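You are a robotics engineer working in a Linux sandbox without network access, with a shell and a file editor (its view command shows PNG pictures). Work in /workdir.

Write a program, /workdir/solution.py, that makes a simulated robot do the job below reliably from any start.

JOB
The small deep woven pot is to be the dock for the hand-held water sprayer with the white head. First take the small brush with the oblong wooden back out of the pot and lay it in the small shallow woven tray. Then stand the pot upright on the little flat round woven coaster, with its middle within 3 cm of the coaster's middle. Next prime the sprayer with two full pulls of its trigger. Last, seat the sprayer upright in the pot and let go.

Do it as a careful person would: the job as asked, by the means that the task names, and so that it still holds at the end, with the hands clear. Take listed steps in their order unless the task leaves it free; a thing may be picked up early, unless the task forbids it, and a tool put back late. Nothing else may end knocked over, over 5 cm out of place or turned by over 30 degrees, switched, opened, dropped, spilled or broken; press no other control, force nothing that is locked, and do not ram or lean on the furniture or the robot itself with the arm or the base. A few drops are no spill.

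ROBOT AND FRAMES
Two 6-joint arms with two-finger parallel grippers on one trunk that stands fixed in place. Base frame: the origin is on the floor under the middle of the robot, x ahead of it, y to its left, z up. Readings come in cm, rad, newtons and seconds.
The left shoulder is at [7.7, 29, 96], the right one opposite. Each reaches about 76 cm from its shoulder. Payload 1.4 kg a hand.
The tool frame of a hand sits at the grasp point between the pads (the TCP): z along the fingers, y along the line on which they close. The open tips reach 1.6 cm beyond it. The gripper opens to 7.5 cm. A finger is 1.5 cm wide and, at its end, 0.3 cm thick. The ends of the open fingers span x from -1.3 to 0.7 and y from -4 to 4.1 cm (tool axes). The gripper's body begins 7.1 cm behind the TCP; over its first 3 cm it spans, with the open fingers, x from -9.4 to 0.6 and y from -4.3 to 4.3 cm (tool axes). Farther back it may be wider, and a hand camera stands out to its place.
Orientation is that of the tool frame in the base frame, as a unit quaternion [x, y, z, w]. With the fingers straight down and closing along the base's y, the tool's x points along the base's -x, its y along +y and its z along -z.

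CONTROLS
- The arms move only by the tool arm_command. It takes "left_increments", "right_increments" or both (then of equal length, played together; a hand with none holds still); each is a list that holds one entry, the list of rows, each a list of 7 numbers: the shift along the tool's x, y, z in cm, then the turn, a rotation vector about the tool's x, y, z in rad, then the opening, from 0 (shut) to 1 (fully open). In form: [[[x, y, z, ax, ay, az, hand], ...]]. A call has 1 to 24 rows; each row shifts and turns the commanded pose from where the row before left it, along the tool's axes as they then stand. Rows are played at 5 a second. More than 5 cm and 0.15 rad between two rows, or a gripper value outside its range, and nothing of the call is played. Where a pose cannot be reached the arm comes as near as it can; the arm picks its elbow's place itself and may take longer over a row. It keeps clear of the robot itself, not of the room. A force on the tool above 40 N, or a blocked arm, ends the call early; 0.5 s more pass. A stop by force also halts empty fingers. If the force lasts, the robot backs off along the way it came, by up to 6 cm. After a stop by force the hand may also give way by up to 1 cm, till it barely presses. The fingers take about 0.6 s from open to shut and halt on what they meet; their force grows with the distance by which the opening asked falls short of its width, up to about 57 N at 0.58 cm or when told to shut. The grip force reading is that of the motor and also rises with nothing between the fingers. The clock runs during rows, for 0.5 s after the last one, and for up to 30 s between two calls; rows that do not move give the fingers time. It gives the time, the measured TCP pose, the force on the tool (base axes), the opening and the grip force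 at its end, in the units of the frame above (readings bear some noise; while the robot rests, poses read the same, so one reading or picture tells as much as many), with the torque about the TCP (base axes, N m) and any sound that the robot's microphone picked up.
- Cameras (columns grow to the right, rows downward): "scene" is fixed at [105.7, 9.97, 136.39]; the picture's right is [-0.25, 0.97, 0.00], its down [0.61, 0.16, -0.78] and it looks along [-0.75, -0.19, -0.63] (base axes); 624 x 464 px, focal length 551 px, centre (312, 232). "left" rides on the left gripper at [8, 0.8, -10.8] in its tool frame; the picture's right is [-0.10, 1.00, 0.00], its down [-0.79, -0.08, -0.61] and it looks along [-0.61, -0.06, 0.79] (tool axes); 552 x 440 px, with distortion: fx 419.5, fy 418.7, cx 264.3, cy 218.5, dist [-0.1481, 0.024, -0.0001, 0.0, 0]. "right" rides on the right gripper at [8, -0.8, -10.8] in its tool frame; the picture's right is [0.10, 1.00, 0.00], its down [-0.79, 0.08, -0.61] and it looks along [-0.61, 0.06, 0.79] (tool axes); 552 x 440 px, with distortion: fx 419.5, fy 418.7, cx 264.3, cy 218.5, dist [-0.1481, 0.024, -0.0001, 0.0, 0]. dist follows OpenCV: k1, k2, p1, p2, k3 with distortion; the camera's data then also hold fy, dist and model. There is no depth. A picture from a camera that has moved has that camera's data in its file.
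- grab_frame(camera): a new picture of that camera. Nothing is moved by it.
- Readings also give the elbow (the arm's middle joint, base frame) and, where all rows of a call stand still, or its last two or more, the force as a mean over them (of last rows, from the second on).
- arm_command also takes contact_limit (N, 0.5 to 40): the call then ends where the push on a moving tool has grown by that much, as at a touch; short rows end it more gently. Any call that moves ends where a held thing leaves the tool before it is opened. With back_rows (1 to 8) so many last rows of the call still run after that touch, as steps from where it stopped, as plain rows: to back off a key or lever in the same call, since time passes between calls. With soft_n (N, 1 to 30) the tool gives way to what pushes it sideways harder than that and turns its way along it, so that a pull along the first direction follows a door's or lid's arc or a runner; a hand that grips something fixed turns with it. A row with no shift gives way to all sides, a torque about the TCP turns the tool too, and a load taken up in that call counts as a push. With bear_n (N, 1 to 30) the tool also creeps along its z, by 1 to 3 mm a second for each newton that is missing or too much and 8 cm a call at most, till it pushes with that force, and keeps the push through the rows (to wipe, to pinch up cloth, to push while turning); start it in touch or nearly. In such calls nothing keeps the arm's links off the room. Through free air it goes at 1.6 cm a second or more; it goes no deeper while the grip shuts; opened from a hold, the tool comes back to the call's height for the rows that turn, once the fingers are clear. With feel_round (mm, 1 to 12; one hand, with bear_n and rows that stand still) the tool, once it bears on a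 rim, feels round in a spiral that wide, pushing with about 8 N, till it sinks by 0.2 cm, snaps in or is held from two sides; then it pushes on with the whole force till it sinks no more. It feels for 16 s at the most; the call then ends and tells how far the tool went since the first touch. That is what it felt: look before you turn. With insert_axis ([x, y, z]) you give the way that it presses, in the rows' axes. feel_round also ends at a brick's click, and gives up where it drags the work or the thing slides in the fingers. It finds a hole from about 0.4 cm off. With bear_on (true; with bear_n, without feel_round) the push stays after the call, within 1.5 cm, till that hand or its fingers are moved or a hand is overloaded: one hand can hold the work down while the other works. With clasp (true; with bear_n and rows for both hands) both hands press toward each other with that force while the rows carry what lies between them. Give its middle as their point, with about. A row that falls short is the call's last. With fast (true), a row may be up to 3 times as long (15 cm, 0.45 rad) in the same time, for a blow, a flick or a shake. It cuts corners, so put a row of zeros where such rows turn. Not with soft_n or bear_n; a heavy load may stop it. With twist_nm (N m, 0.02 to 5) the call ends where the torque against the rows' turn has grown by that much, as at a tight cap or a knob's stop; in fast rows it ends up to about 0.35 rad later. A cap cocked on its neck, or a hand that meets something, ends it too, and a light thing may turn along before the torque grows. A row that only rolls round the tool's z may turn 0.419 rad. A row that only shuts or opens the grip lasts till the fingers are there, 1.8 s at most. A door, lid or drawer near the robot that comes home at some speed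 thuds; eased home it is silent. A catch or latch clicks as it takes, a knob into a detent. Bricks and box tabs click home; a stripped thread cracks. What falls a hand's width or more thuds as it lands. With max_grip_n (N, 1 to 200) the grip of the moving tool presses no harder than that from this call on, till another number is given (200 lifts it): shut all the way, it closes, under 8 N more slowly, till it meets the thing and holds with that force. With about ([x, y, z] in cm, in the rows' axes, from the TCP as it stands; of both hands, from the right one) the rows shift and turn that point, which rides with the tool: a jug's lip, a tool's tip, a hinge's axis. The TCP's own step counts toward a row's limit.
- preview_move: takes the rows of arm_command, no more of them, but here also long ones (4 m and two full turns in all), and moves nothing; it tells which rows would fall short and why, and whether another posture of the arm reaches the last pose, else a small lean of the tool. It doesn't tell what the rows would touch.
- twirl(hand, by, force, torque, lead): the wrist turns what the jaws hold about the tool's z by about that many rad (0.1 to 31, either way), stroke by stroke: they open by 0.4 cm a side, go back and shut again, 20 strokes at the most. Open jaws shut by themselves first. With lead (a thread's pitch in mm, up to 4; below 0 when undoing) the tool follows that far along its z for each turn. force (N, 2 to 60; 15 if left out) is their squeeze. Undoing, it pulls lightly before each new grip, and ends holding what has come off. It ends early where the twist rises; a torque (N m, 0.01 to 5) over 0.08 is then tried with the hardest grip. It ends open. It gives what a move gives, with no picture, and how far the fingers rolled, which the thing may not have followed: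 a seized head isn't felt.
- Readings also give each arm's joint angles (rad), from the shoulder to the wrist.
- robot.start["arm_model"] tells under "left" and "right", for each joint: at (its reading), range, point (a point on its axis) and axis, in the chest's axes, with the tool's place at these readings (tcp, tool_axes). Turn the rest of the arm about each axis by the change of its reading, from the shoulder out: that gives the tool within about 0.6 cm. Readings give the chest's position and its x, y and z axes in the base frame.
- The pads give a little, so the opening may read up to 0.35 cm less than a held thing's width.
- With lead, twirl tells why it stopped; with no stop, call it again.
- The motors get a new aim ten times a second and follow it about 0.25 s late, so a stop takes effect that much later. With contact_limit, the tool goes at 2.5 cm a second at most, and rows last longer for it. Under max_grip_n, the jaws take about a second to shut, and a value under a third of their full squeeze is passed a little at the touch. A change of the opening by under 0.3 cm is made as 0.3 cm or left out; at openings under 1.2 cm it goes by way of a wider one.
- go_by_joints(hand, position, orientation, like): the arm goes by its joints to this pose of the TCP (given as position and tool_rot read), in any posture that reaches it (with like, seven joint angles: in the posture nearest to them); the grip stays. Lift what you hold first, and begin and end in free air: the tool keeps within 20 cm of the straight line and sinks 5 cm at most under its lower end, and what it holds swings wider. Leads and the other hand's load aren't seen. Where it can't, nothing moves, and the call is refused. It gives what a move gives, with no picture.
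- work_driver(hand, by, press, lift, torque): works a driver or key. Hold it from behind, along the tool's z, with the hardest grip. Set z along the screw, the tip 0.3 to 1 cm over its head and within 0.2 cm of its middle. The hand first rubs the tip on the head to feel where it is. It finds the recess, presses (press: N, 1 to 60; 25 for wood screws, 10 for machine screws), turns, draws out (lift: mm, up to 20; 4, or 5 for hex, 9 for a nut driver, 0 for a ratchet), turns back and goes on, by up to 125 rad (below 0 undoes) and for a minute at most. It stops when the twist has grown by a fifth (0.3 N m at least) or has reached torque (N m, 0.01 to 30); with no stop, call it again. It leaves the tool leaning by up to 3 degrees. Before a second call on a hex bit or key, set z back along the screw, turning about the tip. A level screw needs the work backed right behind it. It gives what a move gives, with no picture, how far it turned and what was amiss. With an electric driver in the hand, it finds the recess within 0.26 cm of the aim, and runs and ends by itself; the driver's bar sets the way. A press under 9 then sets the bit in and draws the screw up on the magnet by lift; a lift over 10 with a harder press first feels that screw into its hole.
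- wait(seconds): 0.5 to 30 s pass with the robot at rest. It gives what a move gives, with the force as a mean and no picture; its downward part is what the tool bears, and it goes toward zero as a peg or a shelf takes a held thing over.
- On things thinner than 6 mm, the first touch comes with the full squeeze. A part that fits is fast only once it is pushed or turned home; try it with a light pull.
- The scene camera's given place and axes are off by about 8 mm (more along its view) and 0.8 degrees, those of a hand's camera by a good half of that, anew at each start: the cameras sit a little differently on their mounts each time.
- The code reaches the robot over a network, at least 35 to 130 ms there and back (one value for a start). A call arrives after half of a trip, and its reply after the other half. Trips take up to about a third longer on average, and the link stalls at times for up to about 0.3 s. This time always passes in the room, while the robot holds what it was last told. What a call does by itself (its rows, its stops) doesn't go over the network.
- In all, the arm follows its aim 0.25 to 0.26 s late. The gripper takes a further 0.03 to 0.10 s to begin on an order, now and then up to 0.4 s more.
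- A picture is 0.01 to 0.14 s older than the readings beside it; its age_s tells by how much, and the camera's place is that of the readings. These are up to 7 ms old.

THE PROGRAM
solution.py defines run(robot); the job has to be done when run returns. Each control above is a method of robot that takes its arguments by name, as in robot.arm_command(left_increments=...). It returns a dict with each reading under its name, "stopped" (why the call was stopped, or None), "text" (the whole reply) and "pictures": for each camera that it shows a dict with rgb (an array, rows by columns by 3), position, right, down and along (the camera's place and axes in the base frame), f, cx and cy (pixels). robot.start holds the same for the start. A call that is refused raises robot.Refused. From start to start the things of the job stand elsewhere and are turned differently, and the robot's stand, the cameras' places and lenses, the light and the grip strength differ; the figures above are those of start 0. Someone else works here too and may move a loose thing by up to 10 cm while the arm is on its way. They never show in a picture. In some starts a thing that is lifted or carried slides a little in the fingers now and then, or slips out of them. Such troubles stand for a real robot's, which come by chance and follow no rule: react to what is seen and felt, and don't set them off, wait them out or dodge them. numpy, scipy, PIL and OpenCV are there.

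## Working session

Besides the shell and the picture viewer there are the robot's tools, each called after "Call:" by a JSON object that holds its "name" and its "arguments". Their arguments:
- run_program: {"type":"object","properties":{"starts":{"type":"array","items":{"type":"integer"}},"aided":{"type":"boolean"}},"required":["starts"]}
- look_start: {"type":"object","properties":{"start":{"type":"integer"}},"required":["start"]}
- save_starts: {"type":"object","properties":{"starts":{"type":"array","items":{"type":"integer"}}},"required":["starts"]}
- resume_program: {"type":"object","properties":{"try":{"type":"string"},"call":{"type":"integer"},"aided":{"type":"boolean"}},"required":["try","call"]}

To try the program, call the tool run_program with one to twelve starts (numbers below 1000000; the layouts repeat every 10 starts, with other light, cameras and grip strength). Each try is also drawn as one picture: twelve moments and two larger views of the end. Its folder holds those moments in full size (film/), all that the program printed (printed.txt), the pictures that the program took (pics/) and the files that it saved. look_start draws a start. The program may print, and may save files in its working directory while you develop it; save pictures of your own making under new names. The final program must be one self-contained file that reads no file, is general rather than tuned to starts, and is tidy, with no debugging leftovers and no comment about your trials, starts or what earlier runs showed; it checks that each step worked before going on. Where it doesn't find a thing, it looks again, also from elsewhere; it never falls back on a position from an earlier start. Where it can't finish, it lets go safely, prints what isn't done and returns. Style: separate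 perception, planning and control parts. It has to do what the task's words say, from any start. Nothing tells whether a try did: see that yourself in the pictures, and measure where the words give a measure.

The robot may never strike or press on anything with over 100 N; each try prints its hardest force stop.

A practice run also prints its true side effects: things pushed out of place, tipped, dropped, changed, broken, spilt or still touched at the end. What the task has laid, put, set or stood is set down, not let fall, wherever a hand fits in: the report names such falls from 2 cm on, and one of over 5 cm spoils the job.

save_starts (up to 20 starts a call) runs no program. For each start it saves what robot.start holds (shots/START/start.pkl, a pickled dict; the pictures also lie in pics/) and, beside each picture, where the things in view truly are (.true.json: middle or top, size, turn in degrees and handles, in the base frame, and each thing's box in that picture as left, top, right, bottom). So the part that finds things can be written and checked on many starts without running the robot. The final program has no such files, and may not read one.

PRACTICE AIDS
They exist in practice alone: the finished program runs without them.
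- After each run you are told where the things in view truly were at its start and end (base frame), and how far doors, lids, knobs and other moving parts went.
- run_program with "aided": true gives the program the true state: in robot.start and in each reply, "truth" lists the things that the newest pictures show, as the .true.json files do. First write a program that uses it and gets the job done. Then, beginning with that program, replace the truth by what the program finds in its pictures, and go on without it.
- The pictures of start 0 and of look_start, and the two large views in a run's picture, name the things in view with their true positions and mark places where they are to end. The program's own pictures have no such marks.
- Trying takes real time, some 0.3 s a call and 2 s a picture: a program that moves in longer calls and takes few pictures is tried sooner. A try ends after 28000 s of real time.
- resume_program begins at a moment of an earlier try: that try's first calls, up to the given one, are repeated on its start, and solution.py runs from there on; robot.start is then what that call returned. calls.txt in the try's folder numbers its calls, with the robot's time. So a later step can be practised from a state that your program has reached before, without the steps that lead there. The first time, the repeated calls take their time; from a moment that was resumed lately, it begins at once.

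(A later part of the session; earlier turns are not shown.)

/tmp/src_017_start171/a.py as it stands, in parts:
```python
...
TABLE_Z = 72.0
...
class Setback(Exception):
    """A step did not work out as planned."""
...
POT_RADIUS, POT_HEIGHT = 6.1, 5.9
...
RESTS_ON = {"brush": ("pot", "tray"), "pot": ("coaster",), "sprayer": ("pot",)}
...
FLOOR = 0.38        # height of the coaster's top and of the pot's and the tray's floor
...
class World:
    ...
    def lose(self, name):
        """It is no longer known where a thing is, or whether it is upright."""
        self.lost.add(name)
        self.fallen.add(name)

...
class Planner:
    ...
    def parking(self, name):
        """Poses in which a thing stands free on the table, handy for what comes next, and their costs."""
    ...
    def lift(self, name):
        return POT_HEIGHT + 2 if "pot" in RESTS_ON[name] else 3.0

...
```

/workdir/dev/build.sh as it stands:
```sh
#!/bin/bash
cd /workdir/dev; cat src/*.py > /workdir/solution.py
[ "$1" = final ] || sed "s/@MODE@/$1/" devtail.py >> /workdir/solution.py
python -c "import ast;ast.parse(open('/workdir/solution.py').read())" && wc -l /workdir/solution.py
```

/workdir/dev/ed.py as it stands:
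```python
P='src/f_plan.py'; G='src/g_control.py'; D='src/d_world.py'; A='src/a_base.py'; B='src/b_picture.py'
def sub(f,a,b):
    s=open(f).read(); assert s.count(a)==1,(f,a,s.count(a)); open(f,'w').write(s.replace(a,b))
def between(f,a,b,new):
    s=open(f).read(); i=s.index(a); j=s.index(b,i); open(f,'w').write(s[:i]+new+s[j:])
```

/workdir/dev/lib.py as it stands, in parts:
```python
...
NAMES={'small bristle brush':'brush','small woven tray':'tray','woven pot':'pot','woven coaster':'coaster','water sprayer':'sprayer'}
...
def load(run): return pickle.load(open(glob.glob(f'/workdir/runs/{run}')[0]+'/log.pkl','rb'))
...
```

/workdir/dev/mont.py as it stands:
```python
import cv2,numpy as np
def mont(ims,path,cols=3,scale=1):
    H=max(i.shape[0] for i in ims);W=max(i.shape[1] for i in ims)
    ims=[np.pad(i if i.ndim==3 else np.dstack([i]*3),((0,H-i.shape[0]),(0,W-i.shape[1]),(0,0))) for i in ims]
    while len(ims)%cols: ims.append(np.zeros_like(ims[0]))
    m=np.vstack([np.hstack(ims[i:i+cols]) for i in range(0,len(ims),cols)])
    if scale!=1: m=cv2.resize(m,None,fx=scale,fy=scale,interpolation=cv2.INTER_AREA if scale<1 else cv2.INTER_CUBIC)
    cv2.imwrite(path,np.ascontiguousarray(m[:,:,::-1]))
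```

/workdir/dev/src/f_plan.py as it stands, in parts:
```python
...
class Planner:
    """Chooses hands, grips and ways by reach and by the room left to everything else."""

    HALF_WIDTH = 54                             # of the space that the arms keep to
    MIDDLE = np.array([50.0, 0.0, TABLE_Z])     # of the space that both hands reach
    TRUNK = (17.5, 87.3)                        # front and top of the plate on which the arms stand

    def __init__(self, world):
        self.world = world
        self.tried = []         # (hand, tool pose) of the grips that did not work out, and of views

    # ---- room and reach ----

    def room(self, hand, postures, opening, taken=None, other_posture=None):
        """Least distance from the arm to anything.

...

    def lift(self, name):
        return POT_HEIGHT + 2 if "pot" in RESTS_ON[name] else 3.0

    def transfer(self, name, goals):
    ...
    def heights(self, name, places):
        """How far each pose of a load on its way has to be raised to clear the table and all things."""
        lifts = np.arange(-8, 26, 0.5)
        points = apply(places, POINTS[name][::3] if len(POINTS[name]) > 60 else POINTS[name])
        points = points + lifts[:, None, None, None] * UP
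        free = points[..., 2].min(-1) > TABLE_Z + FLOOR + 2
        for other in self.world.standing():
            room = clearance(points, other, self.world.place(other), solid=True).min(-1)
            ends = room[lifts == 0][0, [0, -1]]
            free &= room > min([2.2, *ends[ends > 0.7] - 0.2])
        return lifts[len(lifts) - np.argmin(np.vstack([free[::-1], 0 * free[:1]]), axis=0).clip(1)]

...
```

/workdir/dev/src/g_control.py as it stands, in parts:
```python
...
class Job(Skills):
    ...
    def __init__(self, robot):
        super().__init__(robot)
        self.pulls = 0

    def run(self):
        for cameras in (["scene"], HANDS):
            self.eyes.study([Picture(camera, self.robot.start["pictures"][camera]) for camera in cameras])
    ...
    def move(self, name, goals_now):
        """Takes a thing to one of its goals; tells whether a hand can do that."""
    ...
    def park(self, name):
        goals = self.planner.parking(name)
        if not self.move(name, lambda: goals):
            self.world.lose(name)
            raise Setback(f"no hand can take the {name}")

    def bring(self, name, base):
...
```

Call:
{"name": "run_program", "arguments": {"starts": [183,184,185,186,187,188,189,190,191,192,193,194], "aided": true}}

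```text
start 183: the program ran to its end; ended at 210 s after 139 calls; force stops 0; side effects: none; picture: runs/020_start183/film.png
truly, at the start (base frame, cm): small bristle brush middle [48.0, -9.0, 74.1], turned -90.0 degrees; small woven tray middle [50.3, -29.3, 73.1], turned -66.0 degrees; woven pot middle [48.0, -9.0, 75.0], turned -90.0 degrees; woven coaster middle [69.9, -5.9, 72.2], turned -134.0 degrees; trigger of the sprayer middle [61.0, 10.9, 89.1], turned to -0.0 degrees (shut 0.0, open 20.0); water sprayer middle [61.0, 7.0, 79.8], turned -90.0 degrees; woven pot top [48.0, -9.0, 72.3], turned -90.0 degrees; spray head of the water sprayer middle [61.0, 8.7, 83.1], turned -90.0 degrees
truly, at the end (base frame, cm): small bristle brush middle [51.0, -29.2, 74.1], turned -140.0 degrees; small woven tray middle [50.3, -29.3, 73.1], turned -66.0 degrees; woven pot middle [71.3, -5.3, 75.3], turned -106.0 degrees; woven coaster middle [69.9, -5.9, 72.2], turned -134.0 degrees; trigger of the sprayer middle [73.9, -1.3, 89.9], turned to -0.0 degrees (shut 0.0, open 20.0); water sprayer middle [72.0, -4.7, 80.6], turned -119.0 degrees; woven pot top [71.3, -5.3, 72.7], turned -106.0 degrees; whole vine middle [50.1, 41.3, 72.4]; whole vine middle [51.2, 42.0, 72.4]; lid middle [51.0, -59.0, 83.9], turned -90.0 degrees; whole vine middle [41.3, 56.3, 72.4]; whole vine middle [51.1, 50.9, 72.4]; wood varnish tin middle [51.0, -59.0, 77.8], turned -90.0 degrees; long whole vine middle [35.3, 67.5, 72.2]; whole vine middle [45.0, 66.3, 72.7]; paint brush middle [67.0, -47.0, 72.8], turned 85.0 degrees
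truly, parts that move: trigger of the sprayer turns from 0 (shut) to 20 (open) degrees: -0 at the start, -0 to 20 on the way, -0 at the end
The job is done.

start 184: the program ran to its end; ended at 214 s after 152 calls; force stops 0; side effects: none; picture: runs/020_start184/film.png
truly, at the start (base frame, cm): small bristle brush middle [47.0, -10.2, 74.1], turned -90.0 degrees; small woven tray middle [39.5, -27.1, 73.1], turned 92.0 degrees; woven pot middle [47.0, -10.2, 75.0], turned -90.0 degrees; woven coaster middle [71.1, -15.9, 72.2], turned 167.0 degrees; trigger of the sprayer middle [60.0, 9.7, 89.1], turned to -0.0 degrees (shut 0.0, open 20.0); water sprayer middle [60.0, 5.8, 79.8], turned -90.0 degrees; woven pot top [47.0, -10.2, 72.3], turned -90.0 degrees; spray head of the water sprayer middle [60.0, 7.5, 83.1], turned -90.0 degrees; lid middle [46.0, -49.0, 83.9], turned -90.0 degrees; wood varnish tin middle [46.0, -49.0, 77.8], turned -90.0 degrees
truly, at the end (base frame, cm): small bristle brush middle [39.6, -27.2, 74.1], turned -141.0 degrees; small woven tray middle [39.5, -27.1, 73.1], turned 92.0 degrees; woven pot middle [70.5, -16.1, 75.3], turned -69.0 degrees; trigger of the sprayer middle [73.2, -13.0, 89.9], turned to -0.0 degrees (shut 0.0, open 20.0); water sprayer middle [70.8, -16.1, 80.6], turned -128.0 degrees; lid middle [46.0, -49.0, 83.9], turned -90.0 degrees; wood varnish tin middle [46.0, -49.0, 77.8], turned -90.0 degrees; whole vine middle [45.1, 51.3, 72.4]; whole vine middle [46.2, 52.0, 72.4]; peeled vine middle [30.6, 57.5, 72.1]
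truly, parts that move: trigger of the sprayer turns from 0 (shut) to 20 (open) degrees: -0 at the start, -0 to 20 on the way, -0 at the end
Trying to seat the sprayer in the pot: the sprayer has slipped
The job is done.

start 185: the program ran to its end; ended at 184 s after 130 calls; force stops 0; side effects: none; picture: runs/020_start185/film.png
truly, at the start (base frame, cm): small bristle brush middle [47.0, 16.5, 74.1], turned -90.0 degrees; small woven tray middle [43.3, -13.7, 73.1], turned -148.0 degrees; woven pot middle [47.0, 16.5, 75.0], turned -90.0 degrees; woven coaster middle [68.6, 13.4, 72.2], turned -164.0 degrees; trigger of the sprayer middle [60.0, 36.4, 89.1], turned to -0.0 degrees (shut 0.0, open 20.0); water sprayer middle [60.0, 32.5, 79.8], turned -90.0 degrees; woven pot top [47.0, 16.5, 72.3], turned -90.0 degrees; lid middle [46.0, -49.0, 83.9], turned -90.0 degrees; wood varnish tin middle [46.0, -49.0, 77.8], turned -90.0 degrees; paint brush middle [66.0, -21.5, 72.8], turned 85.0 degrees; spray head of the water sprayer middle [60.0, 34.2, 83.1], turned -90.0 degrees; whole vine middle [45.1, 51.3, 72.4]; whole vine middle [46.2, 52.0, 72.4]; peeled vine middle [30.6, 57.6, 72.1]
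truly, at the end (base frame, cm): small bristle brush middle [43.4, -14.2, 74.1], turned -69.0 degrees; small woven tray middle [43.3, -13.7, 73.1], turned -147.0 degrees; woven pot middle [69.0, 13.3, 75.3], turned -99.0 degrees; woven coaster middle [68.6, 13.4, 72.2], turned -164.0 degrees; trigger of the sprayer middle [72.1, 15.6, 89.9], turned to -0.0 degrees (shut 0.0, open 20.0); water sprayer middle [69.7, 12.5, 80.6], turned -128.0 degrees; lid middle [46.0, -49.0, 83.9], turned -90.0 degrees; wood varnish tin middle [46.0, -49.0, 77.8], turned -90.0 degrees; whole vine middle [45.1, 51.3, 72.4]; peeled vine middle [30.6, 57.6, 72.1]; whole vine middle [46.2, 52.0, 72.4]; whole vine middle [46.1, 60.9, 72.4]; whole vine middle [36.3, 66.3, 72.4]
truly, parts that move: trigger of the sprayer turns from 0 (shut) to 20 (open) degrees: -0 at the start, -0 to 20 on the way, -0 at the end
The job is done.

start 186: the program ran to its end; ended at 694 s after 583 calls; force stops 0; side effects: coaster was pushed out of place; picture: runs/020_start186/film.png
truly, at the start (base frame, cm): small bristle brush middle [54.6, -9.0, 74.1], turned -90.0 degrees; small woven tray middle [59.3, -30.2, 73.1], turned -170.0 degrees; woven pot middle [54.6, -9.0, 75.0], turned -90.0 degrees; woven coaster middle [74.1, -5.2, 72.2], turned -151.0 degrees; trigger of the sprayer middle [67.6, 10.9, 89.1], turned to -0.0 degrees (shut 0.0, open 20.0); water sprayer middle [67.6, 7.0, 79.8], turned -90.0 degrees; woven pot top [54.6, -9.0, 72.3], turned -90.0 degrees; spray head of the water sprayer middle [67.6, 8.7, 83.1], turned -90.0 degrees
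truly, at the end (base frame, cm): small bristle brush middle [59.7, -30.4, 74.1], turned -151.0 degrees; small woven tray middle [59.3, -30.2, 73.1], turned -170.0 degrees; woven pot middle [51.5, -7.8, 75.0], turned 120.0 degrees; woven coaster middle [84.2, -2.9, 72.2], turned -151.0 degrees; trigger of the sprayer middle [67.6, 10.9, 89.1], turned to -0.0 degrees (shut 0.0, open 20.0); water sprayer middle [67.6, 7.0, 79.8], turned -90.0 degrees; woven pot top [51.5, -7.8, 72.3], turned 120.0 degrees; peeled vine middle [30.6, 47.5, 72.1]; whole vine middle [45.1, 41.3, 72.4]; whole vine middle [46.2, 42.0, 72.4]; lid middle [46.0, -59.0, 83.9], turned -90.0 degrees; whole vine middle [36.3, 56.3, 72.4]; whole vine middle [46.2, 50.9, 72.4]; wood varnish tin middle [46.0, -59.0, 77.8], turned -90.0 degrees; whole vine middle [40.0, 66.3, 72.7]; long whole vine middle [30.3, 67.5, 72.2]
truly, parts that move: trigger of the sprayer turns from 0 (shut) to 20 (open) degrees: -0 at the start, -0 to -0 on the way, -0 at the end
Trying to stand the pot on the coaster: the pot can't be put down there
Not done: stand the pot on the coaster; prime the sprayer; seat the sprayer in the pot; check the result

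start 187: the program ran to its end; ended at 193 s after 132 calls; force stops 0; side effects: none; picture: runs/020_start187/film.png
truly, at the start (base frame, cm): small bristle brush middle [52.0, -3.9, 74.1], turned -90.0 degrees; small woven tray middle [44.3, -23.5, 73.1], turned 112.0 degrees; woven pot middle [52.0, -3.9, 75.0], turned -90.0 degrees; woven coaster middle [72.4, 0.2, 72.2], turned -28.0 degrees; trigger of the sprayer middle [65.0, 16.0, 89.1], turned to -0.0 degrees (shut 0.0, open 20.0); water sprayer middle [65.0, 12.1, 79.8], turned -90.0 degrees; woven pot top [52.0, -3.9, 72.3], turned -90.0 degrees; spray head of the water sprayer middle [65.0, 13.8, 83.1], turned -90.0 degrees; whole vine middle [50.1, 41.3, 72.4]; peeled vine middle [35.6, 47.5, 72.1]
truly, at the end (base frame, cm): small bristle brush middle [44.9, -23.3, 74.1], turned -129.0 degrees; small woven tray middle [44.3, -23.5, 73.1], turned 112.0 degrees; woven pot middle [70.7, 0.0, 75.3], turned -92.0 degrees; woven coaster middle [72.4, 0.2, 72.2], turned -28.0 degrees; trigger of the sprayer middle [72.6, 4.4, 89.9], turned to -0.0 degrees (shut 0.0, open 20.0); water sprayer middle [71.4, 0.6, 80.6], turned -108.0 degrees; peeled vine middle [35.6, 47.5, 72.1]; whole vine middle [50.1, 41.3, 72.4]; whole vine middle [51.2, 42.0, 72.4]; whole vine middle [41.3, 56.3, 72.4]; lid middle [51.0, -59.0, 83.9], turned -90.0 degrees; whole vine middle [51.2, 50.9, 72.4]; wood varnish tin middle [51.0, -59.0, 77.8], turned -90.0 degrees; long whole vine middle [35.3, 67.5, 72.2]; whole vine middle [45.0, 66.3, 72.7]
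truly, parts that move: trigger of the sprayer turns from 0 (shut) to 20 (open) degrees: -0 at the start, -0 to 20 on the way, -0 at the end
The job is done.

start 188: the program ran to its end; ended at 259 s after 160 calls; force stops 0; side effects: none; picture: runs/020_start188/film.png
truly, at the start (base frame, cm): small bristle brush middle [47.0, 1.9, 74.1], turned -90.0 degrees; small woven tray middle [43.6, -22.7, 73.1], turned -8.0 degrees; woven pot middle [47.0, 1.9, 75.0], turned -90.0 degrees; woven coaster middle [66.3, 2.2, 72.2], turned -152.0 degrees; trigger of the sprayer middle [60.0, 21.8, 89.1], turned to -0.0 degrees (shut 0.0, open 20.0); water sprayer middle [60.0, 17.9, 79.8], turned -90.0 degrees; woven pot top [47.0, 1.9, 72.3], turned -90.0 degrees; spray head of the water sprayer middle [60.0, 19.6, 83.1], turned -90.0 degrees
truly, at the end (base frame, cm): small bristle brush middle [43.8, -22.7, 74.1], turned -127.0 degrees; small woven tray middle [43.6, -22.7, 73.1], turned -8.0 degrees; woven pot middle [66.5, 1.8, 75.3], turned -106.0 degrees; trigger of the sprayer middle [68.5, 6.0, 89.9], turned to -0.0 degrees (shut 0.0, open 20.0); water sprayer middle [67.3, 2.3, 80.6], turned -107.0 degrees; lid middle [46.0, -54.0, 83.9], turned -90.0 degrees; peeled vine middle [30.6, 52.5, 72.1]; whole vine middle [45.1, 46.3, 72.4]; wood varnish tin middle [46.0, -54.0, 77.8], turned -90.0 degrees; whole vine middle [46.2, 47.0, 72.4]; whole vine middle [46.2, 55.9, 72.4]; whole vine middle [36.3, 61.3, 72.4]; paint brush middle [66.0, -36.1, 72.8], turned 85.0 degrees
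truly, parts that move: trigger of the sprayer turns from 0 (shut) to 20 (open) degrees: -0 at the start, -0 to 20 on the way, -0 at the end
Trying to lay the brush in the tray: the brush has slipped
The job is done.

start 189: the program ran to its end; ended at 193 s after 133 calls; force stops 0; side effects: none; picture: runs/020_start189/film.png
truly, at the start (base frame, cm): small bristle brush middle [47.0, -0.6, 74.1], turned -90.0 degrees; small woven tray middle [46.9, -31.9, 73.1], turned -36.0 degrees; woven pot middle [47.0, -0.6, 75.0], turned -90.0 degrees; woven coaster middle [64.7, -1.4, 72.2], turned 11.0 degrees; trigger of the sprayer middle [60.0, 19.3, 89.1], turned to -0.0 degrees (shut 0.0, open 20.0); water sprayer middle [60.0, 15.4, 79.8], turned -90.0 degrees; woven pot top [47.0, -0.6, 72.3], turned -90.0 degrees; spray head of the water sprayer middle [60.0, 17.1, 83.1], turned -90.0 degrees
truly, at the end (base frame, cm): small bristle brush middle [47.3, -32.0, 74.1], turned -141.0 degrees; small woven tray middle [46.9, -31.9, 73.1], turned -36.0 degrees; woven pot middle [65.2, -1.2, 75.3], turned -108.0 degrees; woven coaster middle [64.7, -1.4, 72.2], turned 11.0 degrees; trigger of the sprayer middle [67.0, 2.8, 89.9], turned to -0.0 degrees (shut 0.0, open 20.0); water sprayer middle [65.8, -1.0, 80.6], turned -108.0 degrees; peeled vine middle [30.6, 47.5, 72.1]; whole vine middle [45.1, 41.3, 72.4]; whole vine middle [46.2, 42.0, 72.4]; lid middle [46.0, -59.0, 83.9], turned -90.0 degrees; whole vine middle [36.3, 56.3, 72.4]; whole vine middle [46.2, 50.9, 72.4]; wood varnish tin middle [46.0, -59.0, 77.8], turned -90.0 degrees; long whole vine middle [30.3, 67.5, 72.2]; paint brush middle [66.0, -38.6, 72.8], turned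 85.0 degrees
truly, parts that move: trigger of the sprayer turns from 0 (shut) to 20 (open) degrees: -0 at the start, -0 to 20 on the way, -0 at the end
The job is done.

start 190: the program ran to its end; ended at 190 s after 130 calls; force stops 0; side effects: none; picture: runs/020_start190/film.png
truly, at the start (base frame, cm): small bristle brush middle [39.2, -4.0, 74.1], turned -90.0 degrees; small woven tray middle [37.7, -23.3, 73.1], turned -164.0 degrees; woven pot middle [39.2, -4.0, 75.0], turned -90.0 degrees; woven coaster middle [63.7, -3.6, 72.2], turned 13.0 degrees; trigger of the sprayer middle [52.2, 15.9, 89.1], turned to -0.0 degrees (shut 0.0, open 20.0); water sprayer middle [52.2, 12.0, 79.8], turned -90.0 degrees; woven pot top [39.2, -4.0, 72.3], turned -90.0 degrees; spray head of the water sprayer middle [52.2, 13.7, 83.1], turned -90.0 degrees
truly, at the end (base frame, cm): small bristle brush middle [37.7, -23.2, 74.1], turned -120.0 degrees; small woven tray middle [37.7, -23.3, 73.1], turned -164.0 degrees; woven pot middle [64.0, -3.5, 75.3], turned -107.0 degrees; trigger of the sprayer middle [66.8, 0.6, 89.9], turned to -0.0 degrees (shut 0.0, open 20.0); water sprayer middle [65.1, -3.0, 80.6], turned -116.0 degrees; lid middle [46.0, -54.0, 83.9], turned -90.0 degrees; peeled vine middle [30.6, 52.5, 72.1]; whole vine middle [45.1, 46.3, 72.4]; whole vine middle [46.2, 47.0, 72.4]; wood varnish tin middle [46.0, -54.0, 77.8], turned -90.0 degrees; whole vine middle [46.2, 55.9, 72.4]; paint brush middle [58.2, -42.0, 72.8], turned 85.0 degrees
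truly, parts that move: trigger of the sprayer turns from 0 (shut) to 20 (open) degrees: -0 at the start, -0 to 20 on the way, -0 at the end
The job is done.

start 191: the program ran to its end; ended at 183 s after 130 calls; force stops 0; side effects: none; picture: runs/020_start191/film.png
truly, at the start (base frame, cm): small bristle brush middle [38.1, 1.0, 74.1], turned -90.0 degrees; small woven tray middle [38.0, -25.3, 73.1], turned -1.0 degrees; woven pot middle [38.1, 1.0, 75.0], turned -90.0 degrees; woven coaster middle [61.7, 1.9, 72.2], turned -115.0 degrees; trigger of the sprayer middle [51.1, 20.9, 89.1], turned to -0.0 degrees (shut 0.0, open 20.0); water sprayer middle [51.1, 17.0, 79.8], turned -90.0 degrees; woven pot top [38.1, 1.0, 72.3], turned -90.0 degrees; spray head of the water sprayer middle [51.1, 18.7, 83.1], turned -90.0 degrees
truly, at the end (base frame, cm): small bristle brush middle [38.2, -25.2, 74.1], turned -138.0 degrees; small woven tray middle [38.0, -25.3, 73.1], turned -1.0 degrees; woven pot middle [61.8, 2.2, 75.3], turned -104.0 degrees; trigger of the sprayer middle [64.6, 5.3, 89.9], turned to -0.0 degrees (shut 0.0, open 20.0); water sprayer middle [62.6, 1.9, 80.6], turned -119.0 degrees; lid middle [46.0, -49.0, 83.9], turned -90.0 degrees; wood varnish tin middle [46.0, -49.0, 77.8], turned -90.0 degrees; whole vine middle [45.1, 51.3, 72.4]; whole vine middle [46.2, 52.0, 72.4]; peeled vine middle [30.6, 57.5, 72.1]; paint brush middle [57.1, -37.0, 72.8], turned 85.0 degrees; whole vine middle [46.2, 60.9, 72.4]; whole vine middle [36.3, 66.3, 72.4]
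truly, parts that move: trigger of the sprayer turns from 0 (shut) to 20 (open) degrees: -0 at the start, -0 to 20 on the way, -0 at the end
The job is done.

start 192: the program ran to its end; ended at 192 s after 131 calls; force stops 0; side effects: none; picture: runs/020_start192/film.png
truly, at the start (base frame, cm): small bristle brush middle [47.0, -11.8, 74.1], turned -90.0 degrees; small woven tray middle [45.0, -32.4, 73.1], turned 90.0 degrees; woven pot middle [47.0, -11.8, 75.0], turned -90.0 degrees; woven coaster middle [67.9, -13.2, 72.2], turned -130.0 degrees; trigger of the sprayer middle [60.0, 8.1, 89.1], turned to -0.0 degrees (shut 0.0, open 20.0); water sprayer middle [60.0, 4.2, 79.8], turned -90.0 degrees; woven pot top [47.0, -11.8, 72.3], turned -90.0 degrees; spray head of the water sprayer middle [60.0, 5.9, 83.1], turned -90.0 degrees; lid middle [46.0, -49.0, 83.9], turned -90.0 degrees; wood varnish tin middle [46.0, -49.0, 77.8], turned -90.0 degrees
truly, at the end (base frame, cm): small bristle brush middle [45.2, -32.3, 74.1], turned -140.0 degrees; small woven tray middle [45.0, -32.4, 73.1], turned 90.0 degrees; woven pot middle [68.6, -12.9, 75.3], turned -97.0 degrees; woven coaster middle [67.9, -13.2, 72.2], turned -130.0 degrees; trigger of the sprayer middle [72.2, -9.2, 89.9], turned to -0.0 degrees (shut 0.0, open 20.0); water sprayer middle [69.8, -12.3, 80.6], turned -127.0 degrees; lid middle [46.0, -49.0, 83.9], turned -90.0 degrees; wood varnish tin middle [46.0, -49.0, 77.8], turned -90.0 degrees; whole vine middle [45.1, 51.3, 72.4]; peeled vine middle [30.6, 57.5, 72.1]; whole vine middle [46.2, 52.0, 72.4]; paint brush middle [66.0, -49.8, 72.8], turned 85.0 degrees
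truly, parts that move: trigger of the sprayer turns from 0 (shut) to 20 (open) degrees: -0 at the start, -0 to 20 on the way, -0 at the end
The job is done.

start 193: the program ran to its end; ended at 215 s after 153 calls; force stops 0; side effects: none; picture: runs/020_start193/film.png
truly, at the start (base frame, cm): small bristle brush middle [48.0, -9.0, 74.1], turned -90.0 degrees; small woven tray middle [50.3, -29.3, 73.1], turned -66.0 degrees; woven pot middle [48.0, -9.0, 75.0], turned -90.0 degrees; woven coaster middle [69.9, -5.9, 72.2], turned -134.0 degrees; trigger of the sprayer middle [61.0, 10.9, 89.1], turned to -0.0 degrees (shut 0.0, open 20.0); water sprayer middle [61.0, 7.0, 79.8], turned -90.0 degrees; woven pot top [48.0, -9.0, 72.3], turned -90.0 degrees; spray head of the water sprayer middle [61.0, 8.7, 83.1], turned -90.0 degrees
truly, at the end (base frame, cm): small bristle brush middle [50.7, -29.2, 74.1], turned -140.0 degrees; small woven tray middle [50.3, -29.3, 73.1], turned -66.0 degrees; woven pot middle [69.8, -6.3, 75.3], turned -44.0 degrees; trigger of the sprayer middle [73.6, -3.3, 89.9], turned to -0.0 degrees (shut 0.0, open 20.0); water sprayer middle [70.7, -6.0, 80.6], turned -138.0 degrees; whole vine middle [50.1, 41.3, 72.4]; whole vine middle [51.2, 42.0, 72.4]; lid middle [51.0, -59.0, 83.9], turned -90.0 degrees; whole vine middle [51.2, 50.9, 72.4]; wood varnish tin middle [51.0, -59.0, 77.8], turned -90.0 degrees; long whole vine middle [35.3, 67.5, 72.2]; paint brush middle [67.0, -47.0, 72.8], turned 85.0 degrees
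truly, parts that move: trigger of the sprayer turns from 0 (shut) to 20 (open) degrees: -0 at the start, -0 to 20 on the way, -0 at the end
Trying to seat the sprayer in the pot: the sprayer has slipped
The job is done.

start 194: the program ran to its end; ended at 211 s after 150 calls; force stops 0; side effects: none; picture: runs/020_start194/film.png
truly, at the start (base frame, cm): small bristle brush middle [47.0, -10.2, 74.1], turned -90.0 degrees; small woven tray middle [39.5, -27.1, 73.1], turned 92.0 degrees; woven pot middle [47.0, -10.2, 75.0], turned -90.0 degrees; woven coaster middle [71.1, -15.9, 72.2], turned 167.0 degrees; trigger of the sprayer middle [60.0, 9.7, 89.1], turned to -0.0 degrees (shut 0.0, open 20.0); water sprayer middle [60.0, 5.8, 79.8], turned -90.0 degrees; woven pot top [47.0, -10.2, 72.3], turned -90.0 degrees; spray head of the water sprayer middle [60.0, 7.5, 83.1], turned -90.0 degrees; lid middle [46.0, -49.0, 83.9], turned -90.0 degrees; wood varnish tin middle [46.0, -49.0, 77.8], turned -90.0 degrees
truly, at the end (base frame, cm): small bristle brush middle [39.6, -27.0, 74.1], turned -139.0 degrees; small woven tray middle [39.5, -27.1, 73.1], turned 92.0 degrees; woven pot middle [71.1, -15.8, 75.3], turned -73.0 degrees; trigger of the sprayer middle [74.5, -12.6, 89.9], turned to -0.0 degrees (shut 0.0, open 20.0); water sprayer middle [72.3, -15.9, 80.6], turned -124.0 degrees; lid middle [46.0, -49.0, 83.9], turned -90.0 degrees; wood varnish tin middle [46.0, -49.0, 77.8], turned -90.0 degrees; whole vine middle [45.1, 51.3, 72.4]; whole vine middle [46.2, 52.0, 72.4]; peeled vine middle [30.6, 57.5, 72.1]; whole vine middle [46.2, 60.9, 72.4]
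truly, parts that move: trigger of the sprayer turns from 0 (shut) to 20 (open) degrees: -0 at the start, -0 to 20 on the way, -0 at the end
Trying to seat the sprayer in the pot: the sprayer has slipped
The job is done.
```

```bash
cd /workdir/dev; python hz.py 020_start186 2>&1 | tail -14 | cut -c1-200; python rp.py 020_start186 -t -v -r 38,75 2>&1 | tail -60 | cut -c1-300; cat q1.py
```

```text
020_start186 584 calls 
   53 pot in hand [ 1.3 -0.1  1.2] tilt 4->8 o0.39 foot 71.8 
   54 coaster moved [5.5 1.2 0. ] since 53 tilt 0->0 yaw -150.0->-148.0 hand 16 
   55 coaster moved [3.7 0.9 0. ] since 54 tilt 0->0 yaw -148.0->-151.0 hand 16
     38s: tra 58/1.00, pot 54/0.90, coa 60/1.00, bru 60/1.00, spr 123/0.88 || tra(-0.8,-0.1) pot(-0.6,-0.1) coa(-0.5,-0.3) bru(-0.4,0.1,0d) spr(-0.5,0.0,-4d)
     39s: tra 58/1.00, pot 54/0.90, coa 60/1.00, bru 60/1.00, spr 122/0.88 || tra(-0.8,-0.1) pot(-0.5,-0.1) coa(-0.6,-0.2) bru(-0.4,0.1,0d) spr(-0.6,0.1,-4d)
 40 r reach/go n18 at[ 50.  -10.   90.9] m[ 0.  -0.3  0.2] 1d o6.03 F[6 2 0]   
 41 r reach/go n9 at[46.4 -6.7 84.7] m[0.2 0.3 1. ] 1d o6.03 F[1 0 4]   
 42 r reach/set_opening n2 at[46.4 -6.8 84.7] m[ 0. -0. -0.] 0d o4.41 F[1 1 2]   
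     43s: tra 60/1.00, pot 54/0.90, coa 60/1.00, bru 59/0.98, spr 122/0.88 44r: pot 21/0.95, spr 76/0.60 || tra(-0.8,-0.1) pot(-0.5,-0.0) coa(-0.6,-0.2) bru(-0.4,0.1,0d) spr(-0.6,0.1,-3d)
        right in pot: [-7.8  1.9 11.8] az 29 tilt 60 roll -0
 45 r reach/settle n3 at[48.5 -5.2 82.2] m[-0.4 -0.4 -0.3] 1d o4.41 F[-3 -2  1]   
     46r: pot 19/0.95, spr 102/0.79 || pot(-0.5,0.0) spr(-0.5,0.2,-3d)
        right in pot: [-5.9  3.2  9.2] az 30 tilt 60 roll 0
 47 r reach/settle n2 at[50.3 -4.4 80.5] m[0.2 0.1 0.2] 1d o4.41 F[-5 -3  3]   
     48r: pot 17/0.85, spr 103/0.84 || pot(-0.5,0.0) spr(-0.3,0.2,-2d)
        right in pot: [-4.3  3.9  7.4] az 30 tilt 60 roll 0
 49 r reach/settle n5 at[51.7 -3.1 77.8] m[-0.3 -0.  -0.2] 0d o4.41 F[-5 -3  4]   
 50 r pick/set_opening n2 at[52.1 -3.  78.1] m[0.4 0.1 0.3] 1d o0.69 F[-2 -2  2]   
 51 r pick/take_weight n4 at[51.8 -3.2 80. ] m[-0.3 -0.2 -1.6] 1d o0.66 F[ 2  1 -4]   
 52 r move/put n5 at[56.4 -2.3 81. ] m[0.  0.4 1.1] 1d o0.66 F[-7 -3  3]   
 53 r move/put n5 at[61.5 -1.6 80.6] m[0.1 0.2 0.2] 0d o0.39 F[-7 -3  2]   
 54 r move/put n5 at[66.8 -1.1 80.7] m[-0.1 -0.1  0.2] 0d o0.39 F[-12  -4   3]   
 55 r move/put n3 at[70.4 -0.2 80.6] m[0.3 0.3 0.2] 1d o0.39 F[-17  -4   3]   
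     56s: tra 60/1.00, pot 46/0.88, bru 60/1.00, spr 122/0.88, coa 38/0.97 57r: pot XX 10/0.67, spr XX 0/0.00 58l: tra XX 23/0.52, coa XX 9/0.56, bru 59/0.98, spr 89/0.97, coa XX 10/0.48 || tra(-1.0,-0.0) pot*(-0.1,-0.3,t-7) coa(-0.7,-0.2) JUMP coa 10.2 bru(-0.6,0.1,0d) spr(-0.6,0.2,-3d)
Trying to stand the pot on the coaster: the pot can't be put down there
     59s: tra 60/1.00, pot 46/0.98, coa 37/1.00, bru 59/0.98, spr 121/0.88 60l: tra XX 24/0.56, coa XX 11/0.52, bru 60/1.00, spr 91/0.99 61r: pot XX 11/0.69, spr XX 0/0.00 || tra(-1.0,0.0) pot*(-0.1,-0.3,t-6) coa(-0.7,-0.1) bru(-0.6,0.2,0d) spr(-0.6,0.2,-3d)
 62 r set_aside/put n6 at[65.6 -1.1 80.9] m[-0.5 -0.6 -2.3] 3d o0.39 F[12  4 -4]   
 63 r set_aside/put n5 at[60.8 -2.  81.7] m[ 0.2 -0.1  0.1] 0d o0.39 F[ 8  3 -4]   
 64 r set_aside/put n5 at[55.1 -2.9 81.7] m[-0.  -0.1  0.1] 0d o0.39 F[ 5  2 -4]   
 65 r set_aside/put n4 at[50.9 -3.4 81.1] m[ 0.1  0.1 -0.1] 0d o0.39 F[ 0 -1 -2]   
     66s: tra 60/1.00, pot 45/0.85, coa 42/1.00, bru 59/0.98, spr 122/0.89 67r: pot XX 11/0.73 68l: pot XX 20/0.49, coa XX 12/0.55, spr 90/0.98 || tra(-1.0,0.0) pot*(-0.2,0.1,t-4) coa(-0.7,-0.1) bru(-0.6,0.1,0d) spr(-0.6,0.2,-3d)
 69 r set_aside/put n3 at[50.6 -3.4 80.3] m[0.4 0.3 1.3] 2d o0.39 F[ 0 -1  1]   
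 70 r set_aside/put n2 at[51.1 -3.3 79.9] m[-0.1 -0.   0.1] 1d o0.39 F[-5 -3  4]   
 71 r put/touch_down n2 at[51.3 -3.1 79.7] m[0.2 0.2 0.4] 1d o0.39 F[-1 -1  4]   
 72 r put/touch_down n2 at[51.4 -3.  79.5] m[0.1 0.1 0.5] 1d o0.39 F[-3 -1  5]   
 73 r put/touch_down n2 at[51.7 -2.9 79.4] m[0.3 0.2 0.6] 1d o0.39 F[-4 -2  8]   
 74 r put/touch_down n2 at[51.8 -2.9 79.6] m[-0.2 -0.4 -1.3] 2d o0.39 F[0 1 3]   
 75 r leave/set_opening n4 at[51.7 -2.8 79.6] m[-0.1  0.1  0. ] 0d o4.38 F[ 0 -1  1]   
from lib import *
L=load(sys.argv[1]); lo,hi=int(sys.argv[2]),int(sys.argv[3]); nm=sys.argv[4] if len(sys.argv)>4 else 'sprayer'
for i in range(lo,min(hi+1,len(L))):
    n,k,r=L[i]
    if 'left_position' not in r: continue
    h='left' if 'left_increments' in k else 'right' if 'right_increments' in k else None
    s=f"{i} {n[:4]} t{r['clock']:.1f}"
    if h: s+=f" {h[0]} {np.round(r[h+'_position'],1)} o{r[h+'_opening']:.2f} g{r[h+'_finger_force']:.1f} Fz{r[h+'_ft_force'][2]:.1f} {r.get('heard','')}"
    for t in r.get('truth') or []:
        if NAMES.get(t['name'])in nm.split(',') and 'centre' in t: s+=f" | {NAMES[t['name']][:3]} {np.round(t['centre'],1)} foot {t['foot_top_z'][0]} tilt {t.get('tilt')} yaw {t['yaw']}"
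    print(s)
```

```bash
cd /workdir/dev; cat > hold.py <<'E'
"""how each load sat in the hand over each hold: hold.py GLOB...   (prints holds in which it slid)"""
from lib import *
ALL='-a' in sys.argv; N={}
for g in [a for a in sys.argv[1:] if a[0]!='-']:
  for d in sorted(glob.glob(f'/workdir/runs/{g}*')):
    if not os.path.exists(d+'/log.pkl'): continue
    L=pickle.load(open(d+'/log.pkl','rb')); st=None; T={}
    inj=[int(l.split('call')[1].split()[0]) for l in open(d+'/printed.txt') if 'made' in l]
    def end():
        nm,h,rows,bad=st
        if nm=='trig' or len(rows)<3 or bad: return
        r=np.array(rows); N[nm]=N.get(nm,0)+1
        up=r[:,4]>72.9
        drop=(r[:,2]-r[0,2])-(r[:,4]-r[0,4])      # how far the lowest point lags behind the hand
        if ALL or np.abs(np.diff(r[1:,3])).max()>.1 or np.diff(drop[1:]).max()>.8:
            print(os.path.basename(d),nm,' '.join(f"[{int(x[0])} t{x[1]-r[0,1]:.1f} z{x[2]-r[0,2]:.1f} o{x[3]:.2f} lag{y:.1f} tl{x[5]:.0f}]" for x,y in list(zip(r,drop))[:7]))
    for i,(n,k,r) in enumerate(L):
        if 'left_position' not in r: continue
        for t in r.get('truth') or []:
            if t['name'] in NAMES and 'centre' in t: T[NAMES[t['name']]]=t
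        if n!='arm_command': continue
        h='left' if 'left_increments' in k else 'right'; rows=np.array(k[h+'_increments'][0]); o=r[h+'_opening']
        if st and st[1]!=h: continue
        if rows[-1,6]>0 or (st and (o<.12 or r[h+'_finger_force']<10)):
            if st: end()
            st=None; continue
        if st is None:
            if o<.12 or 'max_grip_n' not in k or len(rows)==4: continue
            st=['pot' if o<1.9 else 'trig' if o>4.3 else 'sprayer' if r[h+'_position'][2]>84.5 else 'brush',h,[],False]
        if i in inj: st[3]=True
        if st[0] in T: st[2].append((i,r['clock'],r[h+'_position'][2],o,T[st[0]]['foot_top_z'][0],T[st[0]].get('tilt',0)))
print(N)
E
timeout 560 python hold.py 011 012 014 016 017 018 020 2>&1 | tail -60 | cut -c1-290
```

```text
011_start127 pot [49 t0.0 z0.0 o0.62 lag0.0 tl1] [50 t1.4 z2.0 o0.60 lag0.4 tl2] [51 t3.0 z3.0 o0.60 lag0.4 tl2] [52 t4.6 z2.7 o0.60 lag0.3 tl2] [53 t6.2 z2.6 o0.60 lag0.5 tl2] [54 t7.4 z2.6 o0.60 lag1.9 tl3] [58 t10.2 z2.9 o0.60 lag1.0 tl4]
011_start128 sprayer [136 t0.0 z0.0 o3.57 lag0.0 tl0] [137 t2.3 z1.9 o3.57 lag0.5 tl1] [138 t4.4 z8.9 o2.13 lag6.7 tl15] [139 t6.3 z8.9 o2.13 lag6.7 tl15] [140 t8.4 z8.3 o2.13 lag6.5 tl15] [141 t9.4 z7.8 o2.13 lag6.5 tl15] [142 t10.5 z6.8 o2.13 lag6.5 tl16]
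012_start135 sprayer [179 t0.0 z0.0 o3.55 lag0.0 tl0] [180 t2.0 z2.3 o3.55 lag0.4 tl0] [181 t4.0 z8.9 o3.55 lag0.5 tl1] [182 t6.1 z6.4 o3.55 lag0.4 tl5] [186 t10.1 z7.1 o3.55 lag0.3 tl5] [187 t11.9 z8.7 o3.55 lag0.3 tl2] [188 t13.5 z9.0 o3.55 lag0.4 tl1]
012_start136 brush [42 t0.0 z0.0 o3.33 lag0.0 tl107] [43 t1.4 z1.5 o3.33 lag0.1 tl107] [44 t2.7 z4.8 o3.33 lag0.2 tl107] [45 t4.1 z7.5 o3.33 lag0.1 tl107] [46 t4.8 z7.9 o3.33 lag0.2 tl107] [47 t6.6 z11.9 o3.33 lag0.2 tl91] [51 t15.6 z21.8 o3.33 lag-0.3 tl96]
012_start137 pot [73 t0.0 z0.0 o0.58 lag0.0 tl0] [74 t1.6 z1.8 o0.54 lag0.7 tl3] [75 t3.4 z2.9 o0.54 lag0.9 tl4] [76 t5.0 z2.6 o0.54 lag0.6 tl3] [77 t6.8 z2.6 o0.54 lag0.7 tl3] [78 t8.2 z2.0 o0.54 lag-0.4 tl3] [82 t11.3 z2.4 o0.50 lag1.0 tl4]
014_start143 pot [52 t0.0 z0.0 o0.50 lag0.0 tl1] [53 t1.3 z2.1 o0.50 lag0.5 tl3] [54 t3.0 z2.8 o0.50 lag0.5 tl4] [55 t4.5 z2.6 o0.50 lag0.5 tl3] [56 t6.2 z2.6 o0.50 lag0.5 tl4] [57 t7.5 z2.3 o0.50 lag2.1 tl5] [61 t10.4 z1.7 o0.50 lag1.0 tl4]
014_start147 pot [49 t0.0 z0.0 o0.68 lag0.0 tl1] [50 t1.4 z2.1 o0.61 lag0.5 tl3] [51 t3.0 z2.9 o0.51 lag1.1 tl7] [52 t4.6 z2.7 o0.48 lag1.1 tl7] [53 t6.4 z2.8 o0.48 lag1.2 tl7] [54 t7.6 z2.3 o0.48 lag2.1 tl6] [58 t10.7 z2.0 o0.48 lag1.0 tl4]
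018_start173 pot [49 t0.0 z0.0 o0.52 lag0.0 tl1] [50 t1.4 z2.1 o0.50 lag0.9 tl4] [51 t3.1 z2.9 o0.49 lag0.9 tl5] [52 t4.6 z2.7 o0.49 lag0.9 tl4] [53 t6.2 z2.8 o0.49 lag1.1 tl5] [54 t7.8 z2.4 o0.49 lag2.0 tl4] [58 t10.9 z2.3 o0.49 lag1.2 tl4]
020_start186 pot [50 t0.0 z0.0 o0.69 lag0.0 tl2] [51 t1.4 z1.8 o0.66 lag0.5 tl3] [52 t3.2 z2.9 o0.66 lag0.6 tl4] [53 t4.9 z2.5 o0.39 lag2.6 tl8] [54 t6.5 z2.5 o0.39 lag2.6 tl8] [55 t7.7 z2.5 o0.39 lag2.6 tl7] [62 t14.3 z2.8 o0.39 lag2.8 tl8]
020_start187 pot [53 t0.0 z0.0 o0.62 lag0.0 tl1] [54 t1.4 z1.9 o0.62 lag0.5 tl3] [55 t3.2 z2.7 o0.62 lag0.6 tl4] [56 t4.8 z2.9 o0.62 lag0.6 tl3] [57 t6.5 z2.2 o0.62 lag0.6 tl3] [58 t7.8 z2.4 o0.62 lag-0.1 tl4] [62 t10.5 z1.6 o0.62 lag0.7 tl4]
020_start193 pot [50 t0.0 z0.0 o0.52 lag0.0 tl1] [51 t1.4 z2.1 o0.48 lag0.3 tl2] [52 t3.1 z2.6 o0.48 lag0.7 tl5] [53 t4.7 z2.5 o0.48 lag0.7 tl5] [54 t6.3 z2.5 o0.48 lag0.6 tl4] [55 t7.5 z2.7 o0.48 lag2.3 tl4] [59 t10.9 z1.5 o0.44 lag1.0 tl6]
{'brush': 86, 'pot': 99, 'sprayer': 83}
```

```bash
cd /workdir/dev; python - <<'E'
from ed import *
sub(P,"""    def lift(self, name):
        return POT_HEIGHT + 2 if "pot" in RESTS_ON[name] else 3.0
""","""    def lift(self, name):
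        return POT_HEIGHT + 2 if "pot" in RESTS_ON[name] else self.OVER_TABLE
""")
sub(P,"""    TRUNK = (17.5, 87.3)                        # front and top of the plate on which the arms stand
""","""    TRUNK = (17.5, 87.3)                        # front and top of the plate on which the arms stand
    OVER_TABLE = 4.8                            # so that a load which slides in the fingers drags on nothing
""")
sub(P,"free = points[..., 2].min(-1) > TABLE_Z + FLOOR + 2","free = points[..., 2].min(-1) > TABLE_Z + self.OVER_TABLE - 0.3")
sub(G,"""        self.pulls = 0

""","""        self.pulls = 0
        self.parked = []

""")
sub(G,"""        goals = self.planner.parking(name)
        if not self.move(name, lambda: goals):
            self.world.lose(name)
            raise Setback(f"no hand can take the {name}")
""","""        \"\"\"Stands a thing free on the table, to get it out of the way or to take it in another way.\"\"\"
        goals = self.planner.parking(name)
        if self.parked.count(name) >= 3 or not self.move(name, lambda: goals):
            self.world.lose(name)
            raise Setback(f"no hand can take the {name} to its place")
        self.parked.append(name)
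""")
E
./build.sh; cat t8.py | head -40; timeout 500 python t8.py 2>&1 | tail -45 | cut -c1-200
```

```text
1555 /workdir/solution.py
from lib import *
for s in range(10):
    d=shot(s); T=shot_truth(s); w=World(d); P=Planner(w); o=f'{s}'; t0=time.time()
    for n in SHAPES: w.expect(n,T[n])
    def desc(g,pl): t=pl@g.tool; return f"az{np.arctan2(-t[0,1],t[1,1])/DEG:4.0f} t{np.arccos(-t[2,2])/DEG:3.0f}"
    for n,b in (('brush','tray'),('pot','coaster'),('prime',0),('sprayer','pot')):
        if n=='prime':
            c,h,g=P.choices('sprayer',GRIPS['trigger'])[0]; o+=f' | prime {c:.1f} {h[0]} {desc(g,w.place("sprayer"))}'; continue
        ch=P.transfer(n,P.goals(n,b))
        if ch is None: o+=f' | {n} NONE'; w.expect(n,w.place(b)); continue
        c,h,g=ch; c2,goal=P.best_goal(h,n,g,P.goals(n,b))
        o+=f' | {n[:3]} {c:.1f} {h[0]} {desc(g,w.place(n))} > {desc(g,goal)} off{gap(goal,w.place(b)):.1f}'
        for hh,t in ((h,w.place(n)@g.held),(other_hand(h),P.rest(other_hand(h),P.MIDDLE))): w.read[hh]=t; w.posture[hh]=w.arms[hh].posture(t)[0]
        w.take(h,n,g.held); w.opening[h]=3
        try: way=np.array(P.carry(h,goal)); z=way[:,2,3]-72-g.held[2,3]; o+=f' z{z[0]:.1f},{z.max():.1f},{z[-1]:.1f}'
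        except Setback as e: o+=str(e)
        w.release(h); w.expect(n,goal)
    print(o,f'{time.time()-t0:.1f}s')
t0=time.time(); g=P.parking('sprayer'); print(len(g[0]),time.time()-t0); ch=P.transfer('sprayer',g); print(ch.cost,ch.hand,time.time()-t0)
0 | bru 1.2 r az  90 t 20 > az  60 t 20 off0.0 z8.4,8.4,4.9 | pot 0.5 r az  30 t 45 > az  20 t 45 off0.0 z4.7,4.7,4.7 | prime 1.2 r az  -0 t 84 | spr 0.9 r az  80 t 90 > az  50 t 90 off0.0 z8.6,8.6,8.
1 | bru 1.3 r az  90 t 20 > az  40 t 20 off0.0 z8.4,8.4,4.9 | pot 0.5 r az  30 t 45 > az  20 t 45 off0.0 z5.0,5.0,4.7 | prime 1.6 l az  -0 t 78 | spr 0.7 r az  80 t 90 > az  50 t 90 off0.0 z8.6,8.6,8.
2 | bru 1.7 r az  90 t 20 > az  40 t 20 off0.0 z8.4,8.4,4.9 | pot 0.5 r az  15 t 45 > az  15 t 45 off0.0 z5.0,5.0,4.7 | prime 0.3 r az  -0 t 90 | spr 1.4 r az  70 t 90 > az  30 t 90 off0.0 z8.6,8.6,8.
3 | bru 1.6 r az  90 t 20 > az  40 t 20 off0.0 z8.4,8.4,4.9 | pot 3.4 r az  30 t 53 > az  60 t 53 off0.0 z5.0,5.0,4.7 | prime 0.3 r az  -0 t 90 | spr 1.2 r az  70 t 90 > az  40 t 90 off0.0 z8.8,8.8,8.
4 | bru 1.6 r az  90 t 20 > az  40 t 20 off0.0 z8.4,8.4,4.9 | pot 2.0 r az  30 t 45 > az  40 t 45 off0.0 z5.0,5.0,4.7 | prime 0.3 r az  -0 t 90 | spr 1.1 r az  80 t 90 > az  40 t 90 off0.0 z8.6,8.6,8.
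5 | bru 2.0 l az -90 t 30 > az -70 t 30 off0.0 z8.4,8.4,4.9 | pot 1.0 l az -30 t 45 > az -60 t 45 off0.0 z5.0,5.0,4.7 | prime 1.6 l az  -0 t 78 | spr 3.6 l az  50 t 90 > az  10 t 90 off0.0 z8.6,8.6,8.
6 | bru 2.6 r az  90 t 30 > az  30 t 30 off0.0 z8.4,8.4,4.9 | pot 21.9 r az  30 t 60 > az  60 t 60 off0.8 z4.7,4.7,4.7 | prime 0.2 l az  -0 t 90 | spr 1.8 r az  60 t 90 > az  40 t 90 off0.0 z8.7,8.7,8
7 | bru 2.2 r az  90 t 30 > az  50 t 30 off0.0 z8.4,8.4,4.9 | pot 17.9 l az -30 t 60 > az -40 t 60 off0.8 z5.0,5.0,4.7 | prime 0.3 l az  -0 t 84 | spr 1.7 r az  60 t 90 > az  40 t 90 off0.0 z8.7,8.7,8
8 | bru 1.2 r az  90 t 20 > az  60 t 20 off0.0 z8.4,8.4,4.9 | pot 2.1 l az -45 t 45 > az -55 t 45 off0.0 z5.0,5.0,4.7 | prime 1.4 l az  -0 t 84 | spr 1.2 r az  70 t 90 > az  50 t 90 off0.0 z8.6,8.6,8.
9 | bru 1.5 r az  90 t 20 > az  40 t 20 off0.0 z8.4,8.4,4.9 | pot 0.6 r az  15 t 45 > az  15 t 45 off0.0 z4.7,4.7,4.7 | prime 0.5 l az  -0 t 84 | spr 1.7 r az  60 t 90 > az  40 t 90 off0.0 z8.6,8.6,8.
480 0.5190455913543701
1.874580572446975 right 0.8640778064727783
```

```bash
cd /workdir/dev; grep -n "OVER_TABLE\|self.parked" src/*.py; ./build.sh; ls ../runs | tail -3
```

```text
src/f_plan.py:63:    OVER_TABLE = 4.8                            # so that a load which slides in the fingers drags on nothing
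src/f_plan.py:184:        return POT_HEIGHT + 2 if "pot" in RESTS_ON[name] else self.OVER_TABLE
src/f_plan.py:229:        free = points[..., 2].min(-1) > TABLE_Z + self.OVER_TABLE - 0.3
src/g_control.py:331:        self.parked = []
src/g_control.py:387:        if self.parked.count(name) >= 3 or not self.move(name, lambda: goals):
src/g_control.py:390:        self.parked.append(name)
1555 /workdir/solution.py
020_start192
020_start193
020_start194
```

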